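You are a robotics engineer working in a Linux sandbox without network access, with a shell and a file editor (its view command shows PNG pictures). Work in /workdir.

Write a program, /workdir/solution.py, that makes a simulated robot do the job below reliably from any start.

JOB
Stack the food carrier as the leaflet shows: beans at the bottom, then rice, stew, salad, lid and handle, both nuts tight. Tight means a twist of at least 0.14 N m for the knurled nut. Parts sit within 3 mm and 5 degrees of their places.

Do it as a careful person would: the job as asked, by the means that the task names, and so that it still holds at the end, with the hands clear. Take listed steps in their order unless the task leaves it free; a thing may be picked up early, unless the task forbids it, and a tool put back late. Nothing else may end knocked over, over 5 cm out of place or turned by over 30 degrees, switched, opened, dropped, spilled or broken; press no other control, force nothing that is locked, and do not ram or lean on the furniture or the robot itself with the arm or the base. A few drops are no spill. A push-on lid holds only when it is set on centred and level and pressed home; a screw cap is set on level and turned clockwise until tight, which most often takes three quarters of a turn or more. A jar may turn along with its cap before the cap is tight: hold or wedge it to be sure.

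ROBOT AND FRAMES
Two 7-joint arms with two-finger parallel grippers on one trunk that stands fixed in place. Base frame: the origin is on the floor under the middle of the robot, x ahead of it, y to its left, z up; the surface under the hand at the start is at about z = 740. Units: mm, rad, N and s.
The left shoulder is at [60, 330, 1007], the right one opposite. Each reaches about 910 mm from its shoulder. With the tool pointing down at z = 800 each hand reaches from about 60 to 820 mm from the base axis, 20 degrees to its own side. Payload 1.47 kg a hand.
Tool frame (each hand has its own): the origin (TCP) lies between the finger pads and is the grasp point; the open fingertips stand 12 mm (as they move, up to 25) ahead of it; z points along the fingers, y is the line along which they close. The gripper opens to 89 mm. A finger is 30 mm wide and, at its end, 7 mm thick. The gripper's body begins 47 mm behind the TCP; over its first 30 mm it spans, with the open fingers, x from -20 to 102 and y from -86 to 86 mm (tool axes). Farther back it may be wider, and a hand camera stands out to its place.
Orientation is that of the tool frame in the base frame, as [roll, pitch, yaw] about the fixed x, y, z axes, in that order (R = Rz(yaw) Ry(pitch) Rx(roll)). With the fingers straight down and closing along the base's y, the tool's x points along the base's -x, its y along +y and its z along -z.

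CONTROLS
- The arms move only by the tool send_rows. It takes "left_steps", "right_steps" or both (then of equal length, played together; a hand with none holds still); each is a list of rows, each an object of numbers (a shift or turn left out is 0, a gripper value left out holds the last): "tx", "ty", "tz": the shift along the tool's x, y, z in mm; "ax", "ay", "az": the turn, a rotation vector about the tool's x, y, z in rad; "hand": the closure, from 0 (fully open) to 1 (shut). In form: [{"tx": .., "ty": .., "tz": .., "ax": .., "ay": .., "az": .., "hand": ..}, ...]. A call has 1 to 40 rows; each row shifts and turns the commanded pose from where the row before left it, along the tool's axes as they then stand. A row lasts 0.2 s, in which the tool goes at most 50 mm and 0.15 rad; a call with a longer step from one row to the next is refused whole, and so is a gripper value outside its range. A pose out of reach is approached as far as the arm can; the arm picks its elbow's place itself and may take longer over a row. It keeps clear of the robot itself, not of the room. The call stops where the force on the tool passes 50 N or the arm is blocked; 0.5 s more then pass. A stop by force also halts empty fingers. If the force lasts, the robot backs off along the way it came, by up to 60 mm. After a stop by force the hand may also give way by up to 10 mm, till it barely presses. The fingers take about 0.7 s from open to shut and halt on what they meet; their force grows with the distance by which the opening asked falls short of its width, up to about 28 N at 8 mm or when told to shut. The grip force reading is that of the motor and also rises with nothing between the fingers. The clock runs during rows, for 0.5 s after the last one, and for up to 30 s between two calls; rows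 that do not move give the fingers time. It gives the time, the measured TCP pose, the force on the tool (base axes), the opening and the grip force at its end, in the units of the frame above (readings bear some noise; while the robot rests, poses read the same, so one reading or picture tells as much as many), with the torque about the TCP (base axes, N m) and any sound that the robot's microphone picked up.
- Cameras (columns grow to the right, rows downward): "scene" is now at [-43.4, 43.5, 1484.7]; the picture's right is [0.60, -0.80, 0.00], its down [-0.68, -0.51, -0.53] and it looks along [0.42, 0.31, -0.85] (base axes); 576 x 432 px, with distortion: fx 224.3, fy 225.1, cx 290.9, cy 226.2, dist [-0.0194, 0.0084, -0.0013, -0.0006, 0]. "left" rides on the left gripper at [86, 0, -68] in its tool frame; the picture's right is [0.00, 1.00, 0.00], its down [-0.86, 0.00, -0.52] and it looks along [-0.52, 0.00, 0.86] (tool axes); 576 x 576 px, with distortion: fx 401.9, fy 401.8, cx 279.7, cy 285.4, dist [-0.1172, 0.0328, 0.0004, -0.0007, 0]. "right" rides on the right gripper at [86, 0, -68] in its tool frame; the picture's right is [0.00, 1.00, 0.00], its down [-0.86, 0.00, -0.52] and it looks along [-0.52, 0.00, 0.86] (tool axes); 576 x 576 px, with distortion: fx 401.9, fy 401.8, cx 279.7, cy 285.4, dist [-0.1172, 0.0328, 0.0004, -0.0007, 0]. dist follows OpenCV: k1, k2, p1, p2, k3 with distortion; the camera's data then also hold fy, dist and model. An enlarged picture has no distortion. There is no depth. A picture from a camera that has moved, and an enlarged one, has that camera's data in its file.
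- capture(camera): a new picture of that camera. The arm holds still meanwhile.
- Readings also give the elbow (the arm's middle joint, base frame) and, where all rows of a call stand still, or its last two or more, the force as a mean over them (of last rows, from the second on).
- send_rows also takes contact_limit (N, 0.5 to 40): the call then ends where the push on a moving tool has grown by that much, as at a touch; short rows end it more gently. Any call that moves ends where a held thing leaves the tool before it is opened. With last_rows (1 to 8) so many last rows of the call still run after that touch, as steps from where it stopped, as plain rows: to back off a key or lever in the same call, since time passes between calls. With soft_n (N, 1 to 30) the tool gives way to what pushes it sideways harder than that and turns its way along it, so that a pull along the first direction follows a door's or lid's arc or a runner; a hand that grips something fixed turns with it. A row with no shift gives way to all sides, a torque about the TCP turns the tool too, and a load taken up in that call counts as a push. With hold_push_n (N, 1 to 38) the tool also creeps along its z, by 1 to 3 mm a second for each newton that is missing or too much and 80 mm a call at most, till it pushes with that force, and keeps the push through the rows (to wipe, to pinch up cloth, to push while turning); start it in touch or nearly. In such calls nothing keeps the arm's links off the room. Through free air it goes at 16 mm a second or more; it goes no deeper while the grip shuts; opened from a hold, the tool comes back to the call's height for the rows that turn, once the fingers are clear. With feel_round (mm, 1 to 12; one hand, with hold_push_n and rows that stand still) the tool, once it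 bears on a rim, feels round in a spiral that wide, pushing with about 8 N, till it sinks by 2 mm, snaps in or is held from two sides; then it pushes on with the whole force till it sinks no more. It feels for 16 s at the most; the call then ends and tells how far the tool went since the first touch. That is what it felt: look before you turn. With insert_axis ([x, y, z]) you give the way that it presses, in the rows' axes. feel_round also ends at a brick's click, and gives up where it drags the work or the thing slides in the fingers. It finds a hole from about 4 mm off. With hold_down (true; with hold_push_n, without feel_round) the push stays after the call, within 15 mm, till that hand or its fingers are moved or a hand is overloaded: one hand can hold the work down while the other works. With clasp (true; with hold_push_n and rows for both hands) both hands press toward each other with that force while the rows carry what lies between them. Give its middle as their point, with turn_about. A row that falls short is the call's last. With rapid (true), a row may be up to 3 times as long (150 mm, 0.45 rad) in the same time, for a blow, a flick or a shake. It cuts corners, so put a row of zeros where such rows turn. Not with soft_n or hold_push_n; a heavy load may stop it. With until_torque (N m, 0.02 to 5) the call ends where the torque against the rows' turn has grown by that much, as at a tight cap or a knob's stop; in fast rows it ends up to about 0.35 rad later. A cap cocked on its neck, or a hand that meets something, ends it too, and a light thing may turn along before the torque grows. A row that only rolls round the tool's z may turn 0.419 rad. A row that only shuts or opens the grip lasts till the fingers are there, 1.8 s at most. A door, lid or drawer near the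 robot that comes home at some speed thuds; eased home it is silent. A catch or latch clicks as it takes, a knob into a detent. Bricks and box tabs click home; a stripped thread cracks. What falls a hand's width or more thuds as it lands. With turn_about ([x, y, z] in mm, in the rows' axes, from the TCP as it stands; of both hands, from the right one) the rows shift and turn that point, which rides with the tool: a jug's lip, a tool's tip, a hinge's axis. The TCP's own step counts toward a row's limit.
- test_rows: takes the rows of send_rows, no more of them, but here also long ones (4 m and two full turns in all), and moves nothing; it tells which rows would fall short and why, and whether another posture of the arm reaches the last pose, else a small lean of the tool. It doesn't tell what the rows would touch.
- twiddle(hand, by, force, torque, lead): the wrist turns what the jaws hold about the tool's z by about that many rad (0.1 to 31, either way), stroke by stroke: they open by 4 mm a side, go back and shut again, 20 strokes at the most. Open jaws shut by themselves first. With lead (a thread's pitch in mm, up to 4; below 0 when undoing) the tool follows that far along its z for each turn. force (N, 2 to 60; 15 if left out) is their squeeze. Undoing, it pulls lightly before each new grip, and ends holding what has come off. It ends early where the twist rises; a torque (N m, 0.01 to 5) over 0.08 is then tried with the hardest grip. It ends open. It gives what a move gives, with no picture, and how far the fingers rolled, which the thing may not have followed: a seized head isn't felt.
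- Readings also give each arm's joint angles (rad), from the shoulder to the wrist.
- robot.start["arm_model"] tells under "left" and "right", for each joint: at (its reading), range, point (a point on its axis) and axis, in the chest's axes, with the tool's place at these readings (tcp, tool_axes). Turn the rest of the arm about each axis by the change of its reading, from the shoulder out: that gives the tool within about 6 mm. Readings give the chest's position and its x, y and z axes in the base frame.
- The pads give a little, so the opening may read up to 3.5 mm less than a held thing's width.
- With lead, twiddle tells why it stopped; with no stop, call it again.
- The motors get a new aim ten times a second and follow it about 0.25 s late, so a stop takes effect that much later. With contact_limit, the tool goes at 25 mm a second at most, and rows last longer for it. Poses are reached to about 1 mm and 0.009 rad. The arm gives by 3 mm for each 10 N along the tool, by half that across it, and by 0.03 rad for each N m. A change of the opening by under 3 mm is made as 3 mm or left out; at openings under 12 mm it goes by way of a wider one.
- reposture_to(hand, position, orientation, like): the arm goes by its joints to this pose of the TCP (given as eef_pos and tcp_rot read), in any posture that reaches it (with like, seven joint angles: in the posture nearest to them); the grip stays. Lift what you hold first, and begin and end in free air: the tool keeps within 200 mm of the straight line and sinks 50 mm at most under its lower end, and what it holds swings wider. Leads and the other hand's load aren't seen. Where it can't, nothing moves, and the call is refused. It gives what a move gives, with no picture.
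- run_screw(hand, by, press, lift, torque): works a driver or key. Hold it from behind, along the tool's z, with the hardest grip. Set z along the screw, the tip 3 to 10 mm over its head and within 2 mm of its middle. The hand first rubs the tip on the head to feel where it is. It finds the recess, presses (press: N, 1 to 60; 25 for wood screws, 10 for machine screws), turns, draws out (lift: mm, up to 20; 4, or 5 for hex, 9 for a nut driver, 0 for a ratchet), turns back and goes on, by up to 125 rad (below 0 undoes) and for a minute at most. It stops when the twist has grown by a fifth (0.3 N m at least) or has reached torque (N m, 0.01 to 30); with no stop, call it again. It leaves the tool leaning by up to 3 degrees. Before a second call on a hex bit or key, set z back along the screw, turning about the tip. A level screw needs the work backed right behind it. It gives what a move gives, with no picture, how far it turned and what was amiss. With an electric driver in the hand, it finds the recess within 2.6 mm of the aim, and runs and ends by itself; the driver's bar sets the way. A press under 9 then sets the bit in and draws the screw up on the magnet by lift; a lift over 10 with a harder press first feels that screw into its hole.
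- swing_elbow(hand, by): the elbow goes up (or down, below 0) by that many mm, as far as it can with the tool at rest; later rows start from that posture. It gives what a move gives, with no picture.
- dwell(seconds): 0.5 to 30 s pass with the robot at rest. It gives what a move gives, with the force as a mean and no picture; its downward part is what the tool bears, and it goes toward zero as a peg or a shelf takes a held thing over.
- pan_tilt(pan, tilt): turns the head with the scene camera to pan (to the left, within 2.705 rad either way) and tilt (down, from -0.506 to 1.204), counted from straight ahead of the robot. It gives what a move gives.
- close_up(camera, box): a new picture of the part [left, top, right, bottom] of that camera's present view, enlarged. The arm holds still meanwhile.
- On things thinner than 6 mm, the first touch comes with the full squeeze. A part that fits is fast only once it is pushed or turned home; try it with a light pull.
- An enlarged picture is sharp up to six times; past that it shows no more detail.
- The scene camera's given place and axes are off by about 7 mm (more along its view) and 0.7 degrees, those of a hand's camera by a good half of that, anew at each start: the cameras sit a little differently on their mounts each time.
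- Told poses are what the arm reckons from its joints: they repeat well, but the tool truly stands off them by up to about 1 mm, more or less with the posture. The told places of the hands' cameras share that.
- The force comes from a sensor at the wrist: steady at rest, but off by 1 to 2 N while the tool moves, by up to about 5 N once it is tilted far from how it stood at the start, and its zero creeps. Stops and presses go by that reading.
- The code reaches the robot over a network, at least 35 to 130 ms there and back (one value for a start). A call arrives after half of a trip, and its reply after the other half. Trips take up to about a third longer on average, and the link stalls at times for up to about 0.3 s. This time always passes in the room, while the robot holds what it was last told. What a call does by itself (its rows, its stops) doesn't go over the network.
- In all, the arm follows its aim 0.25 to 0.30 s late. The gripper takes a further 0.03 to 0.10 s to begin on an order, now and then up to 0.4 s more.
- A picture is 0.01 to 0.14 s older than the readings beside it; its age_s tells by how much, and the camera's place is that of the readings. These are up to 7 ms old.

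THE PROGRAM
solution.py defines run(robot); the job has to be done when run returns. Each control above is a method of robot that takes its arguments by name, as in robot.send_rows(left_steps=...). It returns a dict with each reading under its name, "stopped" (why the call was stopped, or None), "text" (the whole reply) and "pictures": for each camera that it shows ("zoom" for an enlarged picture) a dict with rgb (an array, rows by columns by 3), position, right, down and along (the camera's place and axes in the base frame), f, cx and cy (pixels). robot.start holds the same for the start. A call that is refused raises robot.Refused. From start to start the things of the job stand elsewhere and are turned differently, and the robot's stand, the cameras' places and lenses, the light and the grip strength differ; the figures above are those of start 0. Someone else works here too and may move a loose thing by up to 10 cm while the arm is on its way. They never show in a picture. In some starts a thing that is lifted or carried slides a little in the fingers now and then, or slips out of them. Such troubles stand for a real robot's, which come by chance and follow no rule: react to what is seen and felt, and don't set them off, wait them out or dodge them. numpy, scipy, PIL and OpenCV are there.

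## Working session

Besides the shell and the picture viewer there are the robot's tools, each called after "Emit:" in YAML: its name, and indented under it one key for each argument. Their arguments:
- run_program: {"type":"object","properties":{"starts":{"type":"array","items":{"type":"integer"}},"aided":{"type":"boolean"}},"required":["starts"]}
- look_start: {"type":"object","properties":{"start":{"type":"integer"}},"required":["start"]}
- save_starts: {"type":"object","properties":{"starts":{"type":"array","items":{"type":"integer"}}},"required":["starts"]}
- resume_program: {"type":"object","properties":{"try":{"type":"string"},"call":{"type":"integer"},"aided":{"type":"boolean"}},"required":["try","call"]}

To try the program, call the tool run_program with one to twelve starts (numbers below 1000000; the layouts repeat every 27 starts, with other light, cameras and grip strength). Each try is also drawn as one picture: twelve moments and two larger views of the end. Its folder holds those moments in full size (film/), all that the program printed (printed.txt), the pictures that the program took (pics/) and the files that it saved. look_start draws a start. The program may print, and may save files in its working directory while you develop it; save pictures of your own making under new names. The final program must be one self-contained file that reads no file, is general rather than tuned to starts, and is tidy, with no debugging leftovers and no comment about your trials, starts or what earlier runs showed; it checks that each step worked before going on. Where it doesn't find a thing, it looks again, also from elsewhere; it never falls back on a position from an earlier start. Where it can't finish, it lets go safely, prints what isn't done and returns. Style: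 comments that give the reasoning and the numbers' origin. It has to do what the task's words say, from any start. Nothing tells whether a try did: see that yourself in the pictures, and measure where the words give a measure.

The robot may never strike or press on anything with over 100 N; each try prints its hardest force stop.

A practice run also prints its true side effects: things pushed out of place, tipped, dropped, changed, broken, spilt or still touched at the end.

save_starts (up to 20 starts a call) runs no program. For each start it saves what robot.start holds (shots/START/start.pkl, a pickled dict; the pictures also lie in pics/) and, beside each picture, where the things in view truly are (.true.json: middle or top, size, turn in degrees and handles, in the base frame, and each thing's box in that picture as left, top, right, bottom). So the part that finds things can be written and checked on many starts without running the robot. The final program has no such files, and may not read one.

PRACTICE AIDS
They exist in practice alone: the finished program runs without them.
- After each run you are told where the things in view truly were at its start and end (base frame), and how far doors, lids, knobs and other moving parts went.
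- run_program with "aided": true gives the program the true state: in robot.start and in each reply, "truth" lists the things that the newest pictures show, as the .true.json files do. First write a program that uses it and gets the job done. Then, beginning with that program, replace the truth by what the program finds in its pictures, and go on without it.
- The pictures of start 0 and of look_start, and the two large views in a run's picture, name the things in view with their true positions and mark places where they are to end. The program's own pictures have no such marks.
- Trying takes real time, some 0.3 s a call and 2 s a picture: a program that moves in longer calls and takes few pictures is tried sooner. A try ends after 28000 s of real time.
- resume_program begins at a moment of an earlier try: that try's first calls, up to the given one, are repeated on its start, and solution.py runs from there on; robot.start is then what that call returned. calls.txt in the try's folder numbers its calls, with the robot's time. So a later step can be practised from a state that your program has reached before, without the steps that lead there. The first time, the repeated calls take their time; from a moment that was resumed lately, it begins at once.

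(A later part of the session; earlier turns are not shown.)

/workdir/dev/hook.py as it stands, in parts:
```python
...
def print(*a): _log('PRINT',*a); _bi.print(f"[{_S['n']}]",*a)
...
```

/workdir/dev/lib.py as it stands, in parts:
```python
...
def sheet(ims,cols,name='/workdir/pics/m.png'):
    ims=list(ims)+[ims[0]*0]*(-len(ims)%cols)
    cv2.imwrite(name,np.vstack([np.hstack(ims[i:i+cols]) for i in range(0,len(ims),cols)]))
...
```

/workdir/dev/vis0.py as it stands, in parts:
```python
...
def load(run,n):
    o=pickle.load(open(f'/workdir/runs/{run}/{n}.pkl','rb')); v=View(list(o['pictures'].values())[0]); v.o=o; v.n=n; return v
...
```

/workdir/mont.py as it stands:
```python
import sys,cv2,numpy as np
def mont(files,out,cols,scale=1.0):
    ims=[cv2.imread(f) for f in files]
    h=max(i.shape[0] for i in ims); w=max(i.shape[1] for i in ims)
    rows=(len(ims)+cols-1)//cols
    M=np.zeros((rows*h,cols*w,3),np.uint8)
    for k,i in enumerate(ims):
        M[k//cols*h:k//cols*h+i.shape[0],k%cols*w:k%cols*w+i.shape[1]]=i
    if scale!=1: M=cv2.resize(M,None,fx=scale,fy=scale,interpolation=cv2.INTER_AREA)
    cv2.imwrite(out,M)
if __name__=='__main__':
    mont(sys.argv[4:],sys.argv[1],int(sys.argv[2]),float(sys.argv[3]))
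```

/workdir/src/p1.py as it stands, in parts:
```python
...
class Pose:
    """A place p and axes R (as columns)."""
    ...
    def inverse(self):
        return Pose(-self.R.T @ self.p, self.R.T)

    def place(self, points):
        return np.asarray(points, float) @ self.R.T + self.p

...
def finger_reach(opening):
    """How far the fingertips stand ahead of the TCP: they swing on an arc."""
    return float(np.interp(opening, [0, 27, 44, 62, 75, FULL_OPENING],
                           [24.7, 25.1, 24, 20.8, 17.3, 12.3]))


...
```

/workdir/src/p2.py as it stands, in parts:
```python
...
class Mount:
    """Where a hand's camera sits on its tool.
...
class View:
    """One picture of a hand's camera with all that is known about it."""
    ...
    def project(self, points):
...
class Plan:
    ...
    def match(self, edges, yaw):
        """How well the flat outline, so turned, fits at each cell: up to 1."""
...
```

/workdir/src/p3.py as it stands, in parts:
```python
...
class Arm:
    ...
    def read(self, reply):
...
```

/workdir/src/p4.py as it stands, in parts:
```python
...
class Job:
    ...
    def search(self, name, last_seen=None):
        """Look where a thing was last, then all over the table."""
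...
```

```bash
cd /workdir && python3 mont.py pics/m.png 3 0.8 runs/011_start0/ov2.jpg runs/011_start0/ov4.jpg runs/011_start0/ov5.jpg; grep -n -B3 -A30 "assemble salad" runs/011_start13/log.txt | cut -c1-200 | grep -v truth | head -5; grep -v truth runs/011_start13/log.txt | awk '/>> assemble salad/,/>> assemble lid/' | cut -c1-200 | grep -v "fit refresh\|fit sight" | sed -n 18,95p
```

```text
226-[107   186] << inspect True
227-[107   186]    rel [ 0.04 -1.08  0.58] 0.5270227011170792
228-[107   186] << assemble True
229:[107   186] >> assemble salad
230-[107   186] >> search frame
[118   204] send_rows 30  [530.7, 364.9, 1014.7] J7 0.239 F [-0.3, 0.3, -1.3] M [-0.13, -0.07, 0.0] w 4.8 
[119   204]    fit see_load salad q0.84 s0.33 at [515.  418.2 960.2] yaw178.2 tilt0.4 d [ 0.3 -0.3  0.1] [-0.2 -0.2 -0.2] ov54
[120   208] send_rows 16  [675.2, 359.8, 1016.7] J7 0.246 F [-0.2, 0.3, -1.6] M [-0.12, -0.06, 0.0] w 4.8 
[121   208]    fit see_load salad q0.90 s0.34 at [660.1 412.8 962.4] yaw178.3 tilt0.8 d [ 0.1 -0.2  0.1] [-0.2 -0.   0.1] ov55
[121   208] >> line_up 173.0
[122   210] send_rows 7  [672.3, 325.4, 966.3] J7 0.314 F [-0.1, 0.4, -1.4] M [-0.15, -0.05, 0.0] w 4.8 
[123   210]    fit see_load salad q0.83 s0.34 at [656.4 379.  912.9] yaw178.3 tilt0.2 d [ 0.  -0.3  0. ] [-0.2 -0.   0.1] ov59
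[124   212] send_rows 2  [672.3, 325.4, 966.4] J7 0.314 F [-0.1, 0.3, -1.4] M [-0.13, -0.05, 0.0] w 4.8 
[125   212]    fit see_load salad q0.83 s0.34 at [656.5 378.8 912.8] yaw178.4 tilt0.2 d [-0.  -0.2 -0.1] [-0.2 -0.   0.1] ov60
[126   213] send_rows 2  [671.4, 325.2, 966.5] J7 0.316 F [-0.2, 0.3, -1.5] M [-0.12, -0.05, -0.01] w 4.8 
[127   213]    fit see_load salad q0.81 s0.34 at [656.1 378.5 912.7] yaw178.3 tilt0.5 d [ 0.1 -0.  -0.1] [-0.1 -0.1 -0. ] ov61
[128   214] send_rows 2  [671.7, 324.0, 966.4] J7 0.311 F [-0.3, 0.4, -1.3] M [-0.14, -0.08, 0.0] w 4.8 
[129   214]    fit see_load salad q0.81 s0.34 at [656.5 377.6 913. ] yaw177.9 tilt0.2 d [ 0.1 -0.1 -0.1] [-0.1 -0.1  0. ] ov62
[130   215] send_rows 2  [671.9, 325.2, 965.8] J7 0.318 F [-0.1, 0.3, -1.4] M [-0.12, -0.06, -0.01] w 4.8 
[130   215] >> lower 164.0 1.0 3.0
[131   218] send_rows 10 {'contact_limit': 3.0} [672.2, 325.4, 957.0] J7 0.321 F [-0.2, 0.2, -1.4] M [-0.12, -0.06, 0.0] w 4.8 
[131   218] << lower 0.09436629973072286
[131   218] >> lower 135.0 5.0 6.0
[132   219] send_rows 6 {'contact_limit': 6.0} [672.1, 325.7, 948.6] J7 0.323 F [-0.3, -0.1, -0.3] M [-0.05, 0.01, 0.01] w 4.8 stopped in row 4 (left hand): the force on the tool changed by as much as
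[132   219] << lower 20.860712952370932
[132   219] >> lower 123.0 1.2 6.0
[133   221] send_rows 28 {'contact_limit': 6.0} [671.9, 325.5, 947.5] J7 0.33 F [-0.6, -0.2, 0.4] M [-0.04, -0.14, 0.02] w 4.8 stopped in row 6 (left hand): the force on the tool changed by as much as
[133   221] << lower 32.059352944817874
[134   224] send_rows 9  [672.3, 326.9, 1006.1] J7 0.312 F [-0.6, 0.2, -1.6] M [-0.11, -0.09, -0.01] w 4.8 
[134   224] PRINT salad: the salad sticks 30 mm over its seat
[134   224] >> put_on salad
[134   224] >> sight_rods
[135   226] send_rows 10  [532.6, 365.9, 1017.2] J7 0.234 F [-0.3, 0.3, -1.2] M [-0.12, -0.08, 0.0] w 4.8 
[136   226]    fit see_load salad q0.86 s0.34 at [516.8 418.8 962.7] yaw178.0 tilt1.0 d [ 0.  -0.1  0. ] [-0.1 -0.1  0.1] ov63
[137   230] send_rows 15  [676.0, 360.4, 1017.2] J7 0.253 F [-0.4, 0.4, -1.4] M [-0.14, -0.09, -0.01] w 4.8 
[138   230]    fit see_load salad q0.92 s0.35 at [660.9 414.2 964.1] yaw178.4 tilt0.4 d [ 0.1 -0.   0. ] [-0. -0. -0.] ov64
[138   230] >> line_up 173.0
[139   232] send_rows 7  [670.4, 325.2, 965.7] J7 0.309 F [-0.3, 0.4, -1.3] M [-0.14, -0.08, 0.0] w 4.8 
[140   232]    fit see_load salad q0.85 s0.35 at [654.7 378.5 912.7] yaw178.2 tilt0.4 d [-0.  -0.1  0. ] [-0.1  0.   0.1] ov68
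[141   233] send_rows 2  [671.4, 325.5, 965.7] J7 0.305 F [-0.3, 0.3, -1.6] M [-0.13, -0.07, 0.0] w 4.8 
[142   233]    fit see_load salad q0.84 s0.35 at [656.8 379.2 912.9] yaw177.7 tilt0.2 d [ 0.  -0.1  0. ] [-0.1  0.  -0. ] ov69
[143   235] send_rows 2  [670.2, 325.3, 965.8] J7 0.309 F [-0.3, 0.3, -1.4] M [-0.12, -0.08, 0.0] w 4.8 
[144   235]    fit see_load salad q0.86 s0.35 at [654.8 378.5 913. ] yaw178.3 tilt0.5 d [-0.  -0.2  0.1] [-0.1  0.   0.1] ov70
[145   236] send_rows 2  [671.0, 324.9, 965.5] J7 0.307 F [-0.4, 0.1, -1.4] M [-0.1, -0.08, 0.0] w 4.8 
[146   236]    fit see_load salad q0.84 s0.35 at [656.1 378.4 913. ] yaw177.8 tilt0.1 d [-0.  -0.2 -0. ] [-0.2  0.   0.1] ov71
[147   237] send_rows 2  [671.1, 324.9, 965.5] J7 0.307 F [-0.2, 0.2, -1.5] M [-0.12, -0.07, -0.01] w 4.8 
[147   237] >> lower 164.0 1.0 3.0
[148   240] send_rows 10 {'contact_limit': 3.0} [670.3, 326.1, 957.0] J7 0.307 F [0.1, 0.1, 0.8] M [0.02, 0.1, -0.02] w 4.8 
[148   240] << lower 0.8752952556408218
[148   240] >> lower 135.0 5.0 6.0
[149   241] send_rows 6 {'contact_limit': 6.0} [670.8, 326.0, 953.7] J7 0.316 F [1.6, -0.2, 2.2] M [0.08, 0.23, -0.06] w 4.8 stopped in row 4 (left hand): the force on the tool changed by as much as w
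[149   241] << lower 27.02000942661141
[149   241] >> lower 123.0 1.2 6.0
[150   248] send_rows 33 {'contact_limit': 6.0} [672.1, 324.6, 921.5] J7 0.323 F [-0.4, 0.2, 0.3] M [-0.06, -0.09, 0.04] w 4.8 stopped in row 31 (left hand): the force on the tool changed by as much a
[150   248] << lower 6.391116198942882
[151   251] send_rows 12  [672.5, 325.1, 1005.9] J7 0.312 F [-0.3, 0.3, -1.5] M [-0.12, -0.08, -0.01] w 4.8 
[151   251] PRINT salad: the salad sticks 4 mm over its seat
[151   251] >> put_on salad
[151   251] >> sight_rods
[152   253] send_rows 10  [531.9, 366.8, 1016.9] J7 0.244 F [-0.3, 0.3, -1.4] M [-0.13, -0.09, -0.01] w 4.8 
[153   253]    fit see_load salad q0.85 s0.35 at [515.6 420.1 961. ] yaw177.6 tilt2.4 d [-0.9  0.5 -3.1] [-0.7  1.8 -0.5] ov72
[154   258] send_rows 17  [674.7, 359.9, 1016.7] J7 0.237 F [-0.4, 0.2, -1.5] M [-0.11, -0.1, 0.0] w 4.8 
[155   258]    fit see_load salad q0.89 s0.34 at [658.7 414.4 960.6] yaw177.1 tilt2.1 d [-0.2  0.1 -0.3] [-0.   0.1 -0. ] ov73
[155   258] >> line_up 173.0
[156   260] send_rows 9  [670.7, 323.7, 969.0] J7 0.339 F [-0.2, 0.2, -1.4] M [-0.11, -0.06, 0.0] w 4.8 
[157   260]    fit see_load salad q0.85 s0.34 at [655.7 378.2 913.1] yaw178.5 tilt0.2 d [ 0.  -0.1  0. ] [-0.1  0.   0. ] ov77
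[157   260] >> lower 164.0 1.0 3.0
[158   263] send_rows 10 {'contact_limit': 3.0} [670.1, 324.1, 960.0] J7 0.339 F [-0.2, 0.1, -1.4] M [-0.1, -0.06, 0.0] w 4.8 
[158   263] << lower 0.28074653323449184
[158   263] >> lower 135.0 5.0 6.0
[159   265] send_rows 6 {'contact_limit': 6.0} [670.1, 323.8, 931.6] J7 0.342 F [-0.1, 0.2, -1.2] M [-0.12, -0.06, 0.0] w 4.8 
[159   265] << lower 0.8807465332345146
[159   265] >> lower 123.0 1.2 6.0
[160   267] send_rows 10 {'contact_limit': 6.0} [669.8, 323.6, 920.3] J7 0.344 F [0.0, 0.1, -0.6] M [-0.1, -0.1, -0.01] w 4.8 
[160   267] << lower 1.5853896139481094
[160   267] >> draw_nearer
[160   267] >> let_go
[161   268] send_rows 1  [670.0, 323.7, 919.4] J7 0.34 F [-0.3, 0.3, 0.2] M [-0.05, -0.06, 0.0] w 26.7 
[162   270] send_rows 4  [668.4, 322.3, 953.7] J7 0.34 F [-0.3, 0.3, 0.1] M [-0.05, -0.06, -0.01] w 26.7 
[162   270] >> inspect salad
[163   272] send_rows 5  [630.5, 371.2, 1005.5] J7 0.253 F [-0.2, 0.2, 0.1] M [-0.03, -0.05, -0.01] w 26.7 
[164   273] send_rows 1  [630.5, 371.1, 1005.3] J7 0.253 F [-0.3, 0.3, 0.2] M [-0.04, -0.06, -0.01] w 88.8 
[165   273]    fit inspect salad q0.83 s0.99 at [654.7 377.8 865.3] yaw-1.2 tilt0.1 d [-0.9 -0.5  0.5] [-0.1  0.   0.6] ov78
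```

View /workdir/pics/m.png

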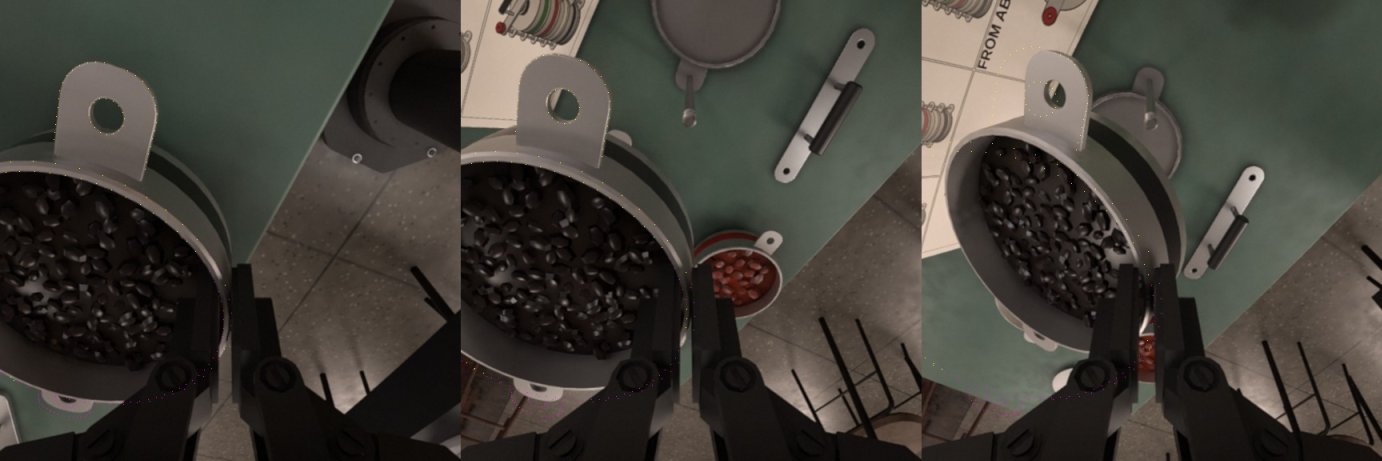

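```bash
cd /workdir && head -c 900 runs/011_start2/calls.txt; echo; grep -v truth runs/011_start24/log.txt | awk '/>> assemble rice/,0' | cut -c1-190 | grep -v "fit refresh\|>> " | sed -n 18,100p
```

```text
1 2.6 s send_rows
2 3.6 s send_rows
3 8.1 s send_rows
4 8.1 s capture
5 10.9 s send_rows
6 11.0 s capture
7 13.6 s send_rows
8 13.7 s capture
9 21.6 s send_rows
10 21.7 s capture
11 25.5 s send_rows
12 25.6 s capture
13 29.4 s send_rows
14 29.5 s capture
15 36.9 s send_rows
16 37.2 s capture
17 38.9 s send_rows
18 38.9 s capture
19 40.0 s send_rows
20 41.8 s send_rows
21 42.7 s send_rows
22 43.9 s send_rows
23 45.5 s send_rows
24 45.5 s capture
25 52.6 s send_rows
26 52.7 s capture
27 56.5 s send_rows
28 56.6 s capture
29 59.1 s send_rows
30 59.2 s capture
31 61.8 s send_rows
32 68.5 s send_rows
33 71.2 s send_rows
34 72.2 s send_rows
35 73.6 s send_rows
36 75.8 s send_rows
37 77.0 s send_rows
38 77.1 s capture
39 79.4 s send_rows
40 79.4 s capture
41 81.1 s send_rows
42 81.2 s capture
43 82.3 s send_rows
44 84.1 s send_rows
45 84.9 s send_rows
46 85.9 s send_rows
47 87.5 s send_rows
48 
[ 60   114] send_rows 9  [647.3, 402.6, 968.5] J7 1.203 F [0.2, 0.1, -2.7] M [0.0, 0.18, 0.0] w 4.7 
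[ 61   114]    fit see_load rice q0.92 s0.40 at [701.9 393.5 913.8] yaw98.7 tilt0.3 d [-0.2 -0.  -0. ] [-0.   0.2 -0. ] ov23
[ 62   116] send_rows 2  [647.3, 401.4, 967.3] J7 1.199 F [0.1, 0.3, -2.9] M [-0.02, 0.17, 0.0] w 4.7 
[ 63   116]    fit see_load rice q0.92 s0.40 at [702.5 392.4 913.4] yaw98.1 tilt0.3 d [-0.2 -0.   0.1] [-0.1  0.1 -0. ] ov24
[ 64   117] send_rows 2  [647.3, 401.6, 967.1] J7 1.203 F [-0.1, 0.2, -2.8] M [-0.02, 0.14, 0.0] w 4.7 
[ 65   117]    fit see_load rice q0.92 s0.40 at [702.4 392.3 912.9] yaw98.6 tilt0.4 d [-0.1  0.  -0. ] [-0.   0.1 -0. ] ov25
[ 66   118] send_rows 2  [646.6, 402.9, 967.1] J7 1.208 F [0.2, 0.3, -2.9] M [-0.02, 0.18, 0.0] w 4.7 
[ 67   118]    fit see_load rice q0.94 s0.40 at [701.7 394.2 913. ] yaw98.5 tilt0.3 d [-0.1  0.   0. ] [-0.   0.1 -0. ] ov26
[ 68   119] send_rows 2  [647.0, 401.8, 966.8] J7 1.204 F [0.3, 0.4, -2.8] M [-0.04, 0.2, 0.0] w 4.7 
[ 69   122] send_rows 10 {'contact_limit': 3.0} [646.8, 401.6, 958.2] J7 1.204 F [0.3, 0.0, -3.0] M [0.02, 0.2, 0.01] w 4.7 
[ 69   122] << lower -0.05467983019991607
[ 70   127] send_rows 22 {'contact_limit': 6.0} [647.3, 400.8, 848.6] J7 1.166 F [0.0, 0.3, -2.7] M [-0.03, 0.15, 0.0] w 4.7 
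[ 70   127] << lower -0.6546798301999388
[ 71   130] send_rows 10 {'contact_limit': 6.0} [647.4, 401.3, 840.6] J7 1.162 F [0.4, 0.0, -1.5] M [-0.07, 0.17, 0.01] w 4.7 stopped in row 10 (left hand): the force on the tool changed by 
[ 71   130] << lower 3.3436942618957346
[ 72   132] send_rows 1  [647.3, 401.3, 839.4] J7 1.161 F [0.2, 0.3, 0.5] M [-0.05, 0.02, 0.0] w 26.7 
[ 73   133] send_rows 4  [646.2, 400.9, 873.3] J7 1.173 F [0.1, 0.6, 0.1] M [-0.1, 0.0, 0.0] w 26.7 
[ 74   135] send_rows 7  [696.9, 368.0, 1003.4] J7 1.257 F [0.0, 0.4, 0.2] M [-0.07, -0.01, 0.0] w 26.7 
[ 75   136] send_rows 1  [696.9, 368.0, 1003.4] J7 1.257 F [0.2, 0.2, 0.2] M [-0.03, 0.02, 0.0] w 88.7 
[ 76   136]    fit inspect rice q0.90 s1.00 at [702.8 393.  785.5] yaw98.8 tilt0.7 d [ 0.8 -0.   0.5] [0.6 0.3 0.2] ov27
[ 76   136]    fit inspect rice q0.88 s1.00 at [701.9 393.1 739.9] yaw98.7 tilt0.0 d [-0.9  0.1 -0.1] [ 0.  0. -0.] ov28
[ 76   136] << inspect True
[ 76   136]    rel [-0.19 -0.89  0.66] 0.684258588373852
[ 76   136] << assemble True
[ 76   136] << best_grasp (array([17.4 , 53.54, 54.1 ]), 3.6500241499888574e-08)
[ 77   140] send_rows 10  [501.2, 677.2, 991.1] J7 -0.038 F [0.0, 0.4, 0.1] M [-0.07, -0.01, 0.0] w 27.6 
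[ 79   141] send_rows 5  [501.4, 675.8, 833.3] J7 -0.089 F [0.2, 0.1, 0.2] M [-0.02, 0.02, 0.0] w 27.3 
[ 80   141]    fit pick stew q0.94 s0.71 at [537.5 633.9 740.8] yaw58.5 tilt0.0 d [-0.1  0.5  0.8] [0.  0.  0.3] ov30
[ 81   143] send_rows 2  [500.8, 677.3, 825.6] J7 -0.096 F [0.1, 0.2, 0.2] M [-0.03, 0.01, 0.0] w 27.3 
[ 82   144] send_rows 6 {'contact_limit': 4.0} [500.9, 677.4, 795.0] J7 -0.11 F [-0.1, 0.3, 0.3] M [-0.06, -0.02, 0.01] w 27.6 
[ 83   145] send_rows 1  [501.0, 677.3, 795.3] J7 -0.11 F [-0.2, 0.0, 0.4] M [-0.01, -0.03, 0.01] w 27.6 
[ 84   146] send_rows 1  [501.0, 677.3, 795.3] J7 -0.11 F [0.0, 0.0, 0.4] M [-0.04, -0.04, 0.04] w 4.7 
[ 85   148] send_rows 5  [501.1, 676.8, 811.1] J7 -0.103 F [0.0, 0.1, -3.0] M [0.1, 0.12, 0.0] w 4.7 
[ 86   148]    fit see_load stew q0.90 s0.39 at [537.  635.1 755.9] yaw59.5 tilt0.8 d [-0.3  1.2 -1.2] [0.3 0.7 1.3] ov31
[ 87   157] send_rows 37  [702.5, 267.9, 1017.9] J7 1.433 F [0.0, 0.2, -3.0] M [0.0, 0.17, 0.0] w 4.7 
[ 88   157]    fit see_load stew q0.80 s0.40 at [757.2 258.6 963.6] yaw98.6 tilt0.3 d [-0.   0.1  0.2] [-0.1  0.1  0. ] ov32
[ 88   157]    fit see_load stew q0.82 s0.39 at [757.  258.9 963.3] yaw98.6 tilt0.3 d [-0.2  0.5 -0.1] [ 0.3  0.3 -0. ] ov33
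[ 88   157]    fit see_load stew q0.89 s0.40 at [756.2 258.3 963.3] yaw98.4 tilt1.1 d [-1.  -0.2 -0.1] [-0.3  1.1 -0.3] ov34
[ 89   161] send_rows 15  [680.3, 409.9, 1016.1] J7 1.199 F [0.1, 0.1, -3.2] M [-0.01, 0.18, 0.0] w 4.7 
[ 90   161]    fit see_load stew q0.89 s0.40 at [734.4 400.1 961.7] yaw98.5 tilt1.0 d [-0.1 -0.1 -0. ] [-0.   0.1  0.1] ov35
[ 90   161]    fit sight_rods  q0.91 s0.50 at [702.  393.7 739.9] yaw98.6 tilt0.0 d [ 0.1  0.7 -0. ] [ 0.   0.  -0.2] ov36
[ 90   161]    fit sight_rods  q0.89 s1.00 at [702.  393.7 739.9] yaw98.6 tilt0.0 d [0. 0. 0.] [0. 0. 0.] ov37
[ 90   161]    fit sight_rods  q0.93 s1.00 at [702.  393.7 739.9] yaw98.6 tilt0.0 d [ 0. -0.  0.] [0. 0. 0.] ov38
[ 91   163] send_rows 9  [648.0, 403.2, 965.8] J7 1.21 F [0.3, 0.1, -3.2] M [0.0, 0.22, 0.01] w 4.7 
[ 92   163]    fit see_load stew q0.94 s0.40 at [702.6 394.  912.4] yaw98.4 tilt0.2 d [-0.1  0.   0.1] [-0.   0.1 -0.1] ov39
[ 93   165] send_rows 2  [646.5, 403.1, 966.9] J7 1.215 F [0.1, 0.1, -2.9] M [-0.01, 0.18, 0.0] w 4.7 
[ 94   165]    fit see_load stew q0.92 s0.40 at [701.6 394.1 913.1] yaw98.9 tilt0.2 d [-0.1  0.   0. ] [ 0.   0.1 -0. ] ov40
[ 95   166] send_rows 2  [647.6, 403.3, 967.4] J7 1.21 F [0.3, 0.2, -2.8] M [-0.01, 0.22, 0.0] w 4.7 
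[ 96   166]    fit see_load stew q0.92 s0.40 at [702.3 394.  913.8] yaw98.4 tilt0.1 d [-0. -0.  0.] [-0.  0. -0.] ov41
[ 97   168] send_rows 2  [646.4, 402.1, 964.8] J7 1.211 F [0.0, 0.4, -2.9] M [-0.04, 0.18, 0.0] w 4.7 
[ 98   168]    fit see_load stew q0.93 s0.40 at [701.2 392.7 911.2] yaw98.4 tilt0.1 d [-0. -0. -0.] [-0.  0. -0.] ov42
[ 99   169] send_rows 2  [647.0, 403.5, 966.5] J7 1.21 F [0.1, 0.2, -3.0] M [-0.01, 0.19, 0.0] w 4.7 
[100   172] send_rows 10 {'contact_limit': 3.0} [647.5, 403.7, 957.8] J7 1.208 F [0.1, 0.3, -2.8] M [-0.03, 0.19, 0.0] w 4.7 
[100   172] << lower 0.22059204369122654
[101   175] send_rows 14 {'contact_limit': 6.0} [647.2, 403.1, 889.3] J7 1.199 F [-0.5, -0.7, -2.9] M [-0.04, 0.21, -0.11] w 4.7 
[101   175] << lower 1.0551314040193347
[102   178] send_rows 10 {'contact_limit': 6.0} [646.7, 403.1, 881.8] J7 1.199 F [-0.2, -0.4, -1.3] M [-0.05, 0.18, -0.05] w 4.7 stopped in row 10 (left hand): the force on the tool changed 
[102   178] << lower 5.610175942936621
[103   182] send_rows 17  [647.3, 402.9, 1006.2] J7 1.22 F [-0.2, 0.3, -2.8] M [-0.04, 0.15, -0.01] w 4.7 
[103   182] PRINT stew: the stew sticks 4 mm over its seat
[104   185] send_rows 10  [703.2, 268.1, 1015.8] J7 1.443 F [0.3, 0.4, -3.0] M [-0.05, 0.23, 0.0] w 4.7 
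[105   185]    fit see_load stew q0.77 s0.38 at [757.7 258.9 963.9] yaw97.9 tilt1.1 d [-0.4  0.3  1.8] [ 1.  -0.4 -0.5] ov43
[105   185]    fit see_load stew q0.78 s0.39 at [758.4 259.9 962.4] yaw98.3 tilt2.6 d [0.3 1.3 0.3] [ 2.4 -0.7 -0. ] ov44
[105   185]    fit see_load stew q0.86 s0.38 at [757.1 259.9 963. ] yaw97.9 tilt2.2 d [-0.9  1.3  0.9] [ 2.2  0.1 -0.5] ov45
[106   189] send_rows 16  [681.0, 410.8, 1017.0] J7 1.211 F [0.2, 0.3, -3.2] M [-0.03, 0.2, 0.0] w 4.7 
[107   189]    fit see_load stew q0.86 s0.38 at [735.  403.4 964.7] yaw98.3 tilt2.5 d [-0.   0.1 -0.1] [0.1 0.  0. ] ov46
[107   189]    fit sight_rods  q0.88 s0.50 at [702.1 393.7 739.9] yaw98.8 tilt0.0 d [ 0.2  0.  -0. ] [0.  0.  0.2] ov47
[107   189]    fit sight_rods  q0.81 s1.00 at [702.1 393.7 739.9] yaw98.8 tilt0.0 d [0. 0. 0.] [0. 0. 0.] ov48
[107   189]    fit sight_rods  q0.92 s1.00 at [702.1 393.7 739.9] yaw98.8 tilt0.0 d [ 0. -0.  0.] [0. 0. 0.] ov49
[108   191] send_rows 7  [648.0, 403.1, 965.1] J7 1.197 F [-0.6, 0.3, -2.5] M [-0.06, 0.14, -0.04] w 4.7 
[109   191]    fit see_load stew q0.91 s0.38 at [702.  393.4 912.7] yaw98.7 tilt0.4 d [ 0.  -0.1  0.1] [-0.1 -0.1 -0.1] ov50
[110   193] send_rows 9 {'contact_limit': 3.0} [647.8, 403.1, 962.2] J7 1.192 F [-1.3, 0.1, -1.8] M [-0.08, 0.11, -0.09] w 4.7 stopped in row 7 (left hand): the force on the tool changed by 
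[110   193] << lower 6.129495870825281
[111   195] send_rows 4  [648.2, 403.5, 973.8] J7 1.199 F [0.2, 0.2, -3.2] M [-0.01, 0.2, -0.01] w 4.7 
[111   195] PRINT stew: the stew missed the rods
[112   198] send_rows 11  [704.7, 268.1, 1016.1] J7 1.45 F [0.0, 0.4, -3.2] M [-0.05, 0.18, 0.0] w 4.7 
[113   198]    fit see_load stew q0.89 s0.39 at [759.1 259.2 964. ] yaw98.9 tilt0.2 d [ 0.1 -0.2  0. ] [-0.3  0.   0.1] ov51
[114   200] send_rows 10  [681.6, 410.7, 1017.7] J7 1.208 F [-0.1, 0.1, -3.1] M [0.0, 0.17, 0.0] w 4.7 
[115   200]    fit see_load stew q0.89 s0.39 at [735.3 401.4 965.2] yaw98.8 tilt0.3 d [-0.2  0.1  0. ] [ 0.1  0.1 -0. ] ov52
[115   200]    fit sight_rods  q0.89 s0.50 at [702.2 393.5 739.9] yaw98.8 tilt0.0 d [ 0.1 -0.2  0. ] [0.  0.  0.1] ov53
[115   200]    fit sight_rods  q0.88 s1.00 at [702.2 393.5 739.9] yaw98.8 tilt0.0 d [ 0. -0.  0.] [0. 0. 0.] ov54
[115   200]    fit sight_rods  q0.91 s1.00 at [702.2 393.5 739.9] yaw98.8 tilt0.0 d [ 0. -0.  0.] [0. 0. 0.] ov55
[116   203] send_rows 7  [648.1, 402.7, 964.5] J7 1.208 F [-0.1, -0.1, -3.2] M [0.02, 0.16, 0.0] w 4.7 
```

```bash
cd /workdir && grep -v truth runs/011_start14/log.txt | awk '/>> assemble nut 1/,0' | cut -c1-190 | sed -n 1,22p; python3 - <<'E'
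import json,glob
f=sorted(glob.glob('/workdir/runs/011_start0/pics/*.true.json'))
print(len(f),f[:2])
E
ls runs/011_start0/pics | head -5
```

```text
[180   301] >> assemble nut 1
[180   301] >> search frame
[180   301] >> search nut 1
[180   301] >> pick nut 1
[180   301] >> best_grasp nut 1
[180   301] << best_grasp (array([-4.1 ,  3.1 , 31.56]), 0.6400000000000003)
[181   306] send_rows 20  [693.7, -150.0, 1019.6] J7 0.243 F [-0.3, 0.2, -0.2] M [0.0, -0.06, 0.04] w 42.0 
[182   306]    fit refresh nut 1 q0.85 s1.00 at [ 719.4 -165.9  740. ] yaw0.0 tilt0.0 d [0.8 1.6 0. ] [0. 0. 0.] ov76
[182   306]    fit refresh nut 2 q1.00 s1.00 at [861.8  38.9 740. ] yaw0.0 tilt0.0 d [0.9 0.6 0. ] [0. 0. 0.] ov77
[183   308] send_rows 7  [695.5, -147.2, 803.6] J7 0.436 F [-0.3, -0.3, 0.2] M [0.05, -0.03, 0.05] w 42.0 
[184   308]    fit pick nut 1 q0.55 s1.00 at [ 718.5 -166.6  740.1] yaw0.0 tilt0.0 d [-0.9 -0.7  0.1] [0. 0. 0.] ov78
[184   308] PRINT nut 1: the nut isn't where it was
[184   308] >> search frame
[184   308] >> search nut 1
[185   312] send_rows 12  [620.5, -92.5, 1120.1] J7 0.199 F [-0.1, 0.1, -0.1] M [0.0, -0.03, 0.01] w 88.9 
[186   312]    fit refresh nut 2 q1.00 s1.00 at [860.6  37.9 740. ] yaw0.0 tilt0.0 d [-1.2 -1.   0. ] [0. 0. 0.] ov79
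[186   312] >> pick nut 1
[186   312] >> best_grasp nut 1
[186   312] << best_grasp (array([-4.1 ,  3.09, 31.56]), 0.6400000000000001)
[187   314] send_rows 5  [694.6, -150.1, 1020.6] J7 0.25 F [-0.4, -0.2, -0.7] M [-0.01, -0.09, 0.04] w 42.0 
[188   314]    fit refresh nut 2 q1.00 s1.00 at [863.2  39.1 740. ] yaw0.0 tilt0.0 d [2.6 1.2 0. ] [0. 0. 0.] ov80
[188   314]    fit refresh nut 1 q0.85 s1.00 at [ 720.6 -166.4  740. ] yaw0.0 tilt0.0 d [2. 0. 0.] [0. 0. 0.] ov81
0 []
000_left.json
000_left.png
000_right.json
000_right.png
000_scene.json
```

```bash
cd /workdir && python3 mont.py pics/m.png 2 1.2 runs/011_start24/ov42.jpg runs/011_start24/ov50.jpg runs/011_start24/ov37.jpg runs/011_start24/ov38.jpg; grep truth runs/011_start24/log.txt | sed -n '28,44p' | cut -c1-140
```

```text
[ 80   141]    truth frame(702,394,740,y-81,t0) beans(703,395,745,y-81,t0) rice(703,393,785,y-81,t0) stew(538,635,740,y-122,t0) salad(728,15
[ 86   148]    truth frame(702,394,740,y-81,t0) beans(703,395,745,y-81,t0) rice(703,393,785,y-81,t0) stew(538,636,754,y-121,t1) salad(728,15
[ 88   157]    truth frame(702,394,740,y-81,t0) beans(703,395,745,y-81,t0) rice(703,393,785,y-81,t0) stew(758,259,961,y-81,t0) salad(728,157
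[ 90   161]    truth frame(702,394,740,y-81,t0) beans(703,395,745,y-81,t0) rice(703,393,785,y-81,t0) stew(736,401,960,y-81,t1) salad(728,157
[ 92   163]    truth frame(702,394,740,y-81,t0) beans(703,395,745,y-81,t0) rice(703,393,785,y-81,t0) stew(704,395,909,y-81,t1) salad(728,157
[ 94   165]    truth frame(702,394,740,y-81,t0) beans(703,395,745,y-81,t0) rice(703,393,785,y-81,t0) stew(703,395,910,y-81,t1) salad(728,157
[ 96   166]    truth frame(702,394,740,y-81,t0) beans(703,395,745,y-81,t0) rice(703,393,785,y-81,t0) stew(703,395,911,y-81,t1) salad(728,157
[ 98   168]    truth frame(702,394,740,y-81,t0) beans(703,395,745,y-81,t0) rice(703,393,785,y-81,t0) stew(703,394,908,y-81,t1) salad(728,157
[105   185]    truth frame(702,394,740,y-81,t0) beans(703,395,745,y-81,t0) rice(703,393,785,y-81,t0) stew(759,260,954,y-81,t4) salad(728,157
[107   189]    truth frame(702,394,740,y-81,t0) beans(703,395,745,y-81,t0) rice(703,393,785,y-81,t0) stew(737,404,955,y-81,t4) salad(728,157
[109   191]    truth frame(702,394,740,y-81,t0) beans(703,395,745,y-81,t0) rice(703,393,785,y-81,t0) stew(704,395,908,y-80,t2) salad(728,157
[113   198]    truth frame(702,394,740,y-81,t0) beans(703,395,745,y-81,t0) rice(703,393,785,y-81,t0) stew(761,260,958,y-80,t3) salad(728,157
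[115   200]    truth frame(702,394,740,y-81,t0) beans(703,395,745,y-81,t0) rice(703,393,785,y-81,t0) stew(738,403,960,y-80,t2) salad(728,157
[117   203]    truth frame(702,394,740,y-81,t0) beans(703,395,745,y-81,t0) rice(703,393,785,y-81,t0) stew(705,395,908,y-80,t2) salad(728,157
[121   209]    truth frame(702,394,740,y-81,t0) beans(703,395,745,y-81,t0) rice(703,393,785,y-81,t0) stew(760,260,958,y-80,t2) salad(728,157
[123   212]    truth frame(702,394,740,y-81,t0) beans(703,395,745,y-81,t0) rice(703,393,785,y-81,t0) stew(738,403,960,y-80,t2) salad(728,157
[125   214]    truth frame(702,394,740,y-81,t0) beans(703,395,745,y-81,t0) rice(703,393,785,y-81,t0) stew(705,394,907,y-80,t3) salad(728,157
```

View /workdir/pics/m.png

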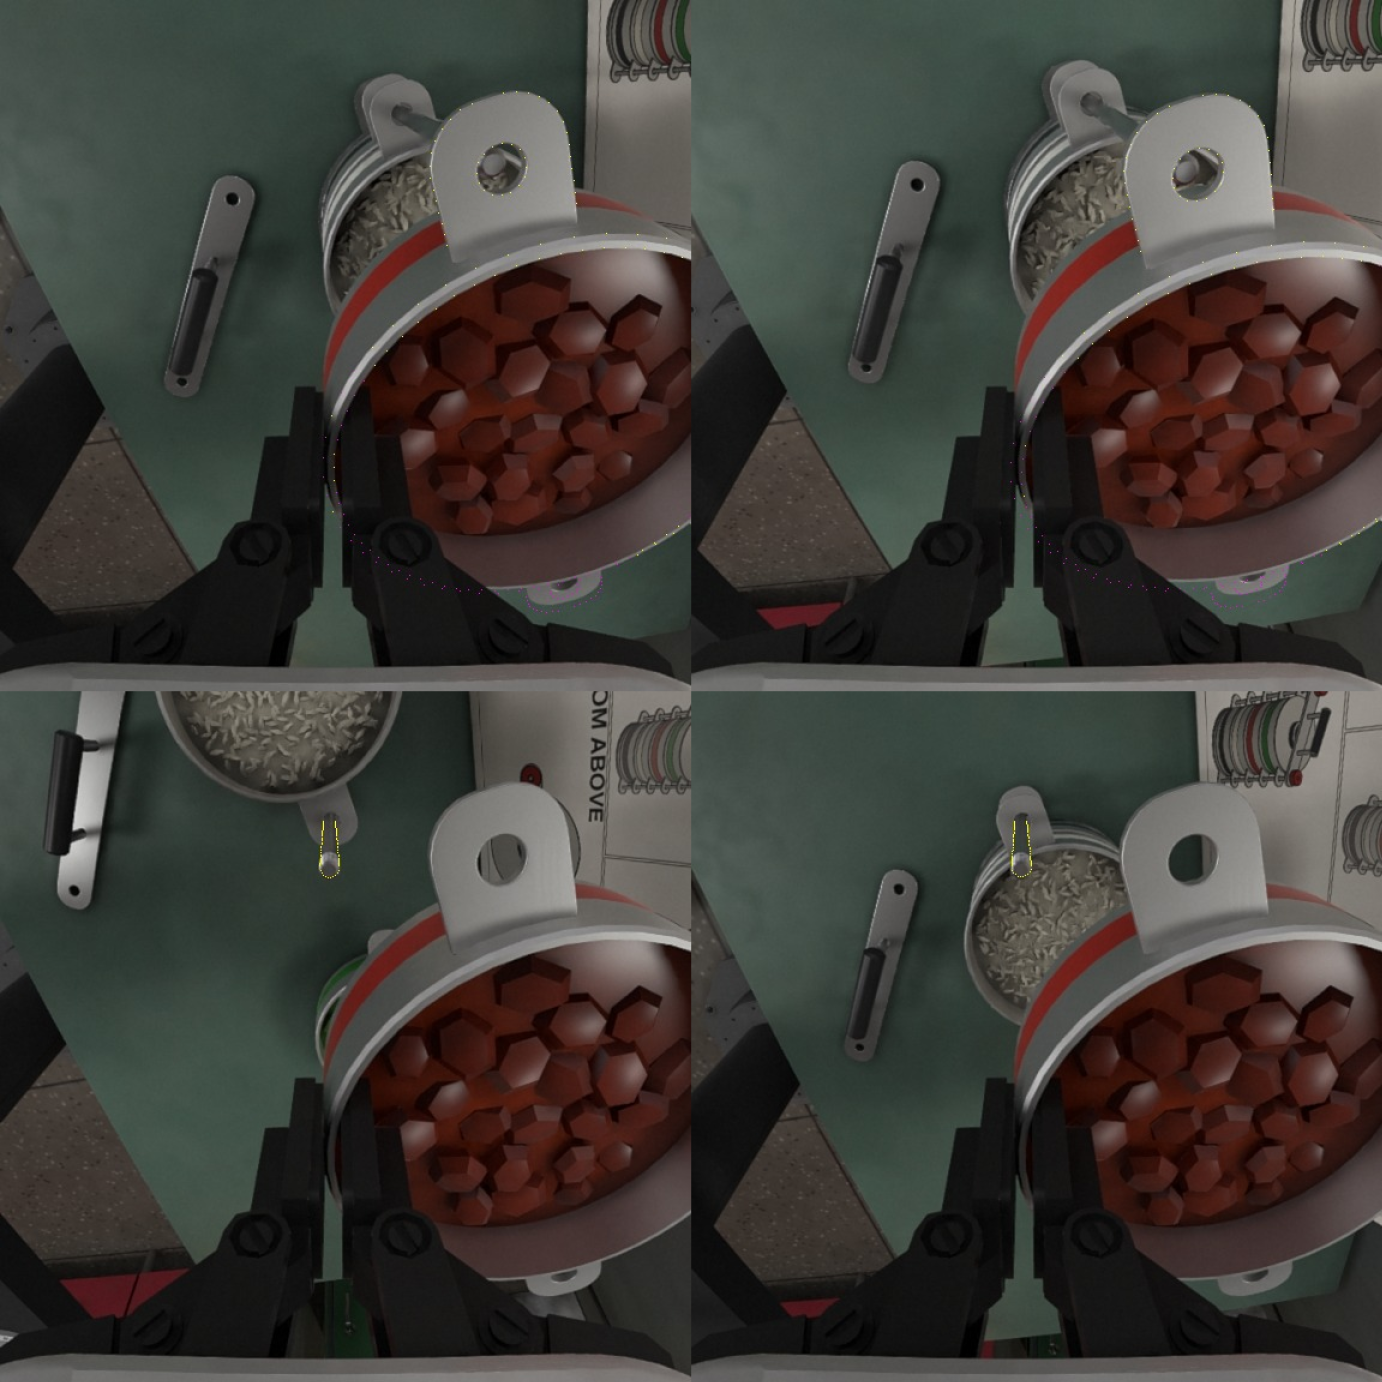

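```bash
cd /workdir && python3 - <<'E'
import json,glob
f=sorted(glob.glob('shots/0/pics/*left.true.json')); d=json.load(open(f[0])); print(str(d)[:700])
print(open(sorted(glob.glob('runs/011_start2/pics/*left.json'))[8]).read()[:900])
E
ls runs/011_start2/pics | sed -n 1,24p | tr '\n' ' '; python3 mont.py pics/m.png 2 1.0 runs/011_start14/ov78.jpg runs/011_start2/ov3.jpg
```

```text
{'time_s': 0.0, 'things': [{'name': 'carrier frame', 'centre': [669.0, 446.0, 843.0], 'size': [170.0, 120.0, 206.0], 'yaw': -78.0, 'tilt': 0, 'foot_top_z': [740.0, 945.0], 'box': [160, 318, 367, 556]}, {'name': 'black bean pan', 'centre': [467.0, 199.0, 763.0], 'size': [170.0, 116.0, 46.0], 'yaw': 95.0, 'tilt': 0, 'foot_top_z': [740.0, 786.0], 'box': [-31, 124, 69, 270]}, {'name': 'white rice pan', 'centre': [668.0, 672.0, 763.0], 'size': [170.0, 116.0, 46.0], 'yaw': -77.0, 'tilt': 0, 'foot_top_z': [740.0, 786.0], 'box': [397, 320, 552, 412]}, {'name': 'red stew pan', 'centre': [485.0, 685.0, 763.0], 'size': [170.0, 116.0, 46.0], 'yaw': -89.0, 'tilt': 0, 'foot_top_z': [740.0, 786.0], 'box': 
{"position": [394.1, 203.6, 902.4], "right": [-0.9642, -0.2651, -0.0026], "down": [-0.2283, 0.825, 0.517], "along": [-0.1349, 0.499, -0.856], "f": 401.9, "cx": 279.7, "cy": 285.4, "fy": 401.8, "dist": [-0.1172, 0.0328, 0.0004, -0.0007, 0], "model": "radial", "age_s": 0.04}
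000_left.json 000_left.png 000_right.json 000_right.png 000_scene.json 000_scene.png 005_left.json 005_left.png 007_left.json 007_left.png 010_left.json 010_left.png 013_left.json 013_left.png 015_left.json 015_left.png 018_left.json 018_left.png 021_left.json 021_left.png 023_left.json 023_left.png 030_left.json 030_left.png 
```

View /workdir/pics/m.png

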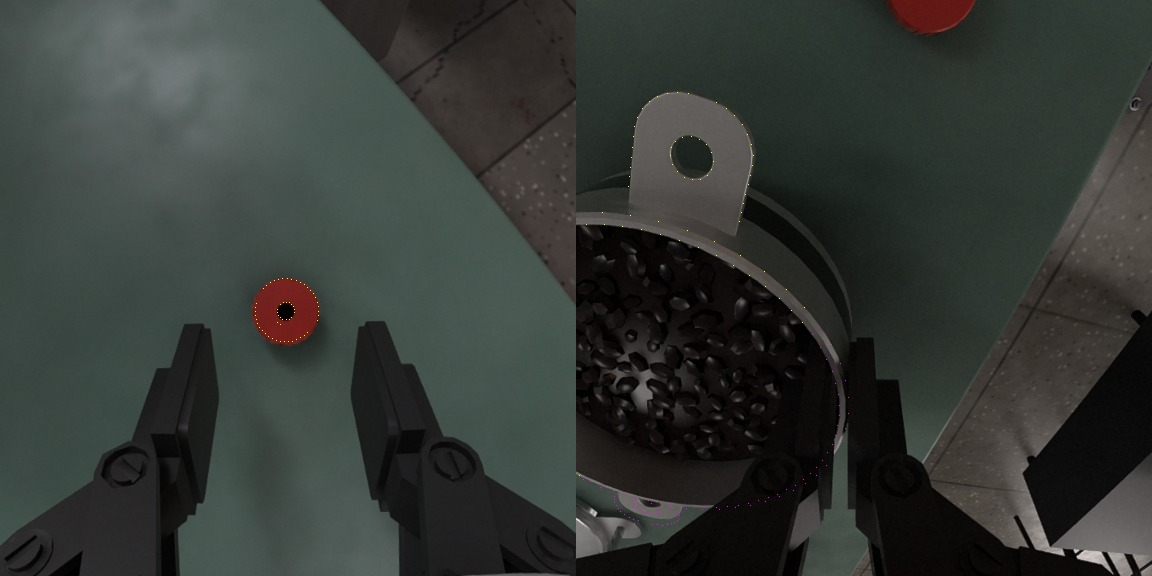

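```bash
cd /workdir && cat >> dev/lib.py <<'E'
import re,json
def looks(run):
    """[(call, picture dict, tool, opening, truth line, following log lines)] from a run's log and pics"""
    L=open(f'/workdir/runs/{run}/log.txt').read().split('\n'); pics=sorted(glob.glob(f'/workdir/runs/{run}/pics/*_left.png'))[1:]
    calls=[int(l.split()[0]) for l in open(f'/workdir/runs/{run}/calls.txt') if 'capture' in l]
    out=[]; by={}
    for l in L:
        m=re.match(r'\[ *(\d+) ',l)
        if m: by.setdefault(int(m[1]),[]).append(l)
    for c,f in zip(calls,pics):
        w=[re.search(r' w ([\d.]+)',l) for k in range(c) for l in by.get(k,[])]; w=float([x for x in w if x][-1][1])
        out.append(dict(call=c,file=f,opening=w,lines=by.get(c,[])))
    m=[l for l in L if '] mount' in l][0]; v=re.findall(r'\[([-\d. e]+)\]',m)[1:3]
    err=np.r_[np.array(v[0].split(),float),np.array(v[1].split(),float)/1000]
    return out,err
_s=pickle.load(open('/workdir/shots/0/start.pkl','rb')); _p=_s['pictures']['left']
TOLD=Pose(_s['left_eef_pos'],Rotation.from_euler('xyz',_s['left_tcp_rot']).as_matrix()).inverse()@Pose(_p['position'],Rotation.from_matrix(np.array([_p['right'],_p['down'],_p['along']]).T).as_matrix())
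def view_of(x,err):
    pic=json.load(open(x['file'][:-3]+'json')); pic['rgb']=cv2.imread(x['file'])[...,::-1].copy()
    m=Mount(); m.told=[TOLD]*20; m.error=err; m.known=True
    cam=Pose(pic['position'],Rotation.from_matrix(np.array([pic['right'],pic['down'],pic['along']]).T).as_matrix())
    return View(pic,m,cam@TOLD.inverse(),x['opening'])
E
cat > dev/t5.py <<'E'
exec(open('/workdir/dev/lib.py').read())
def solids(opening,m=0.0):
    tip,y=finger_reach(opening),opening/2
    # (half width, inner y, outer y, z) slices
    S=[[(15,y,y+6.5,tip),(15,y,y+7,tip-17)],[(15,y,y+11.5,tip-17),(15,y,y+11.5,tip-44)],
       [(17,y+4,y+16,tip-40),(17,y,y+19,tip-45),(15,y+2,y+35,tip-58)],[(15,y+2,y+35,tip-58),(15,8,50,-85)]]
    return [np.array([[sx*(h+m),side*v,z+m] for h,a,b,z in s for sx in(1,-1) for v in(a-m,b+m)]) for s in S for side in (1,-1)]
ims=[]
for run,want in (('011_start2',(4.7,15.6)),('011_start8',(24.5,41.5)),('011_start13',(62,88.8))):
    X,err=looks(run)
    for w in want:
        x=min(X[7:],key=lambda x:abs(x['opening']-w)); v=view_of(x,err)
        im=np.clip((v.rgb[...,::-1]/255)**0.6*255,0,255).astype(np.uint8).copy()
        for s in solids(x['opening']):
            h=cv2.convexHull(v.project(v.tool.place(s)).round().astype(np.int32)); cv2.polylines(im,[h],True,(0,255,255),1)
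        ims.append(im[290:]); print(run,x['call'],x['opening'])
sheet(ims,2)
E
python3 dev/t5.py
```

```text
011_start2 24 4.7
011_start2 179 15.5
011_start8 202 24.8
011_start8 136 41.5
011_start13 194 62.1
011_start13 25 88.8
```

View /workdir/pics/m.png

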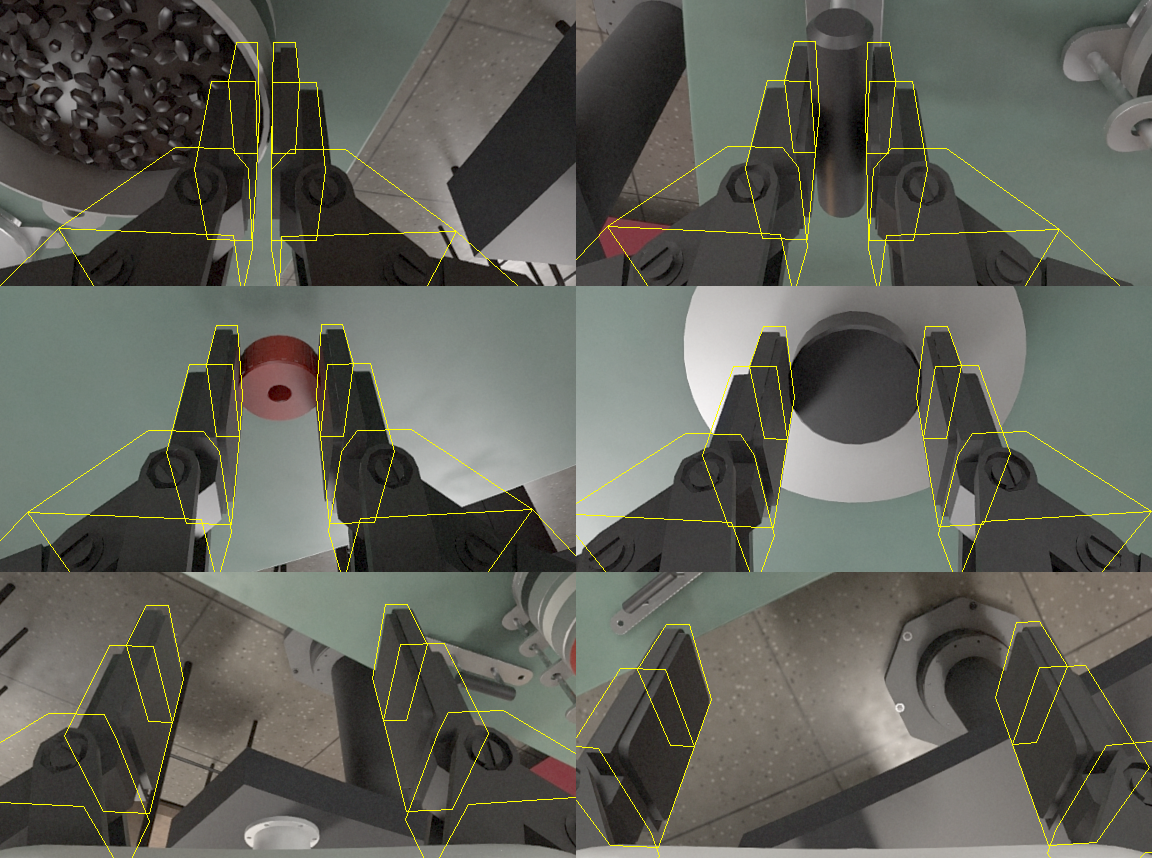

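```bash
cd /workdir && sed -i 's/S=\[\[(15,y,y+6.5,tip),(15,y,y+7,tip-17)\],\[(15,y,y+11.5,tip-17),(15,y,y+11.5,tip-44)\],/S=[[(14.5,y,y+6.5,tip),(14.5,y,y+6.5,tip-18)],[(14,y,y+11.5,tip-18),(14,y,y+11.5,tip-44)],/; s/\[(17,y+4,y+16,tip-40),(17,y,y+19,tip-45),(15,y+2,y+35,tip-58)\],\[(15,y+2,y+35,tip-58),(15,8,50,-85)\]\]/[(12,y+4,y+16,tip-41),(12,y+2,y+19,tip-46),(8,y+2,y+35,tip-58)],[(8,y+2,y+35,tip-58),(8,8,70,-80)]]/' dev/t5.py && python3 dev/t5.py >/dev/null
```

```text
(no output)
```

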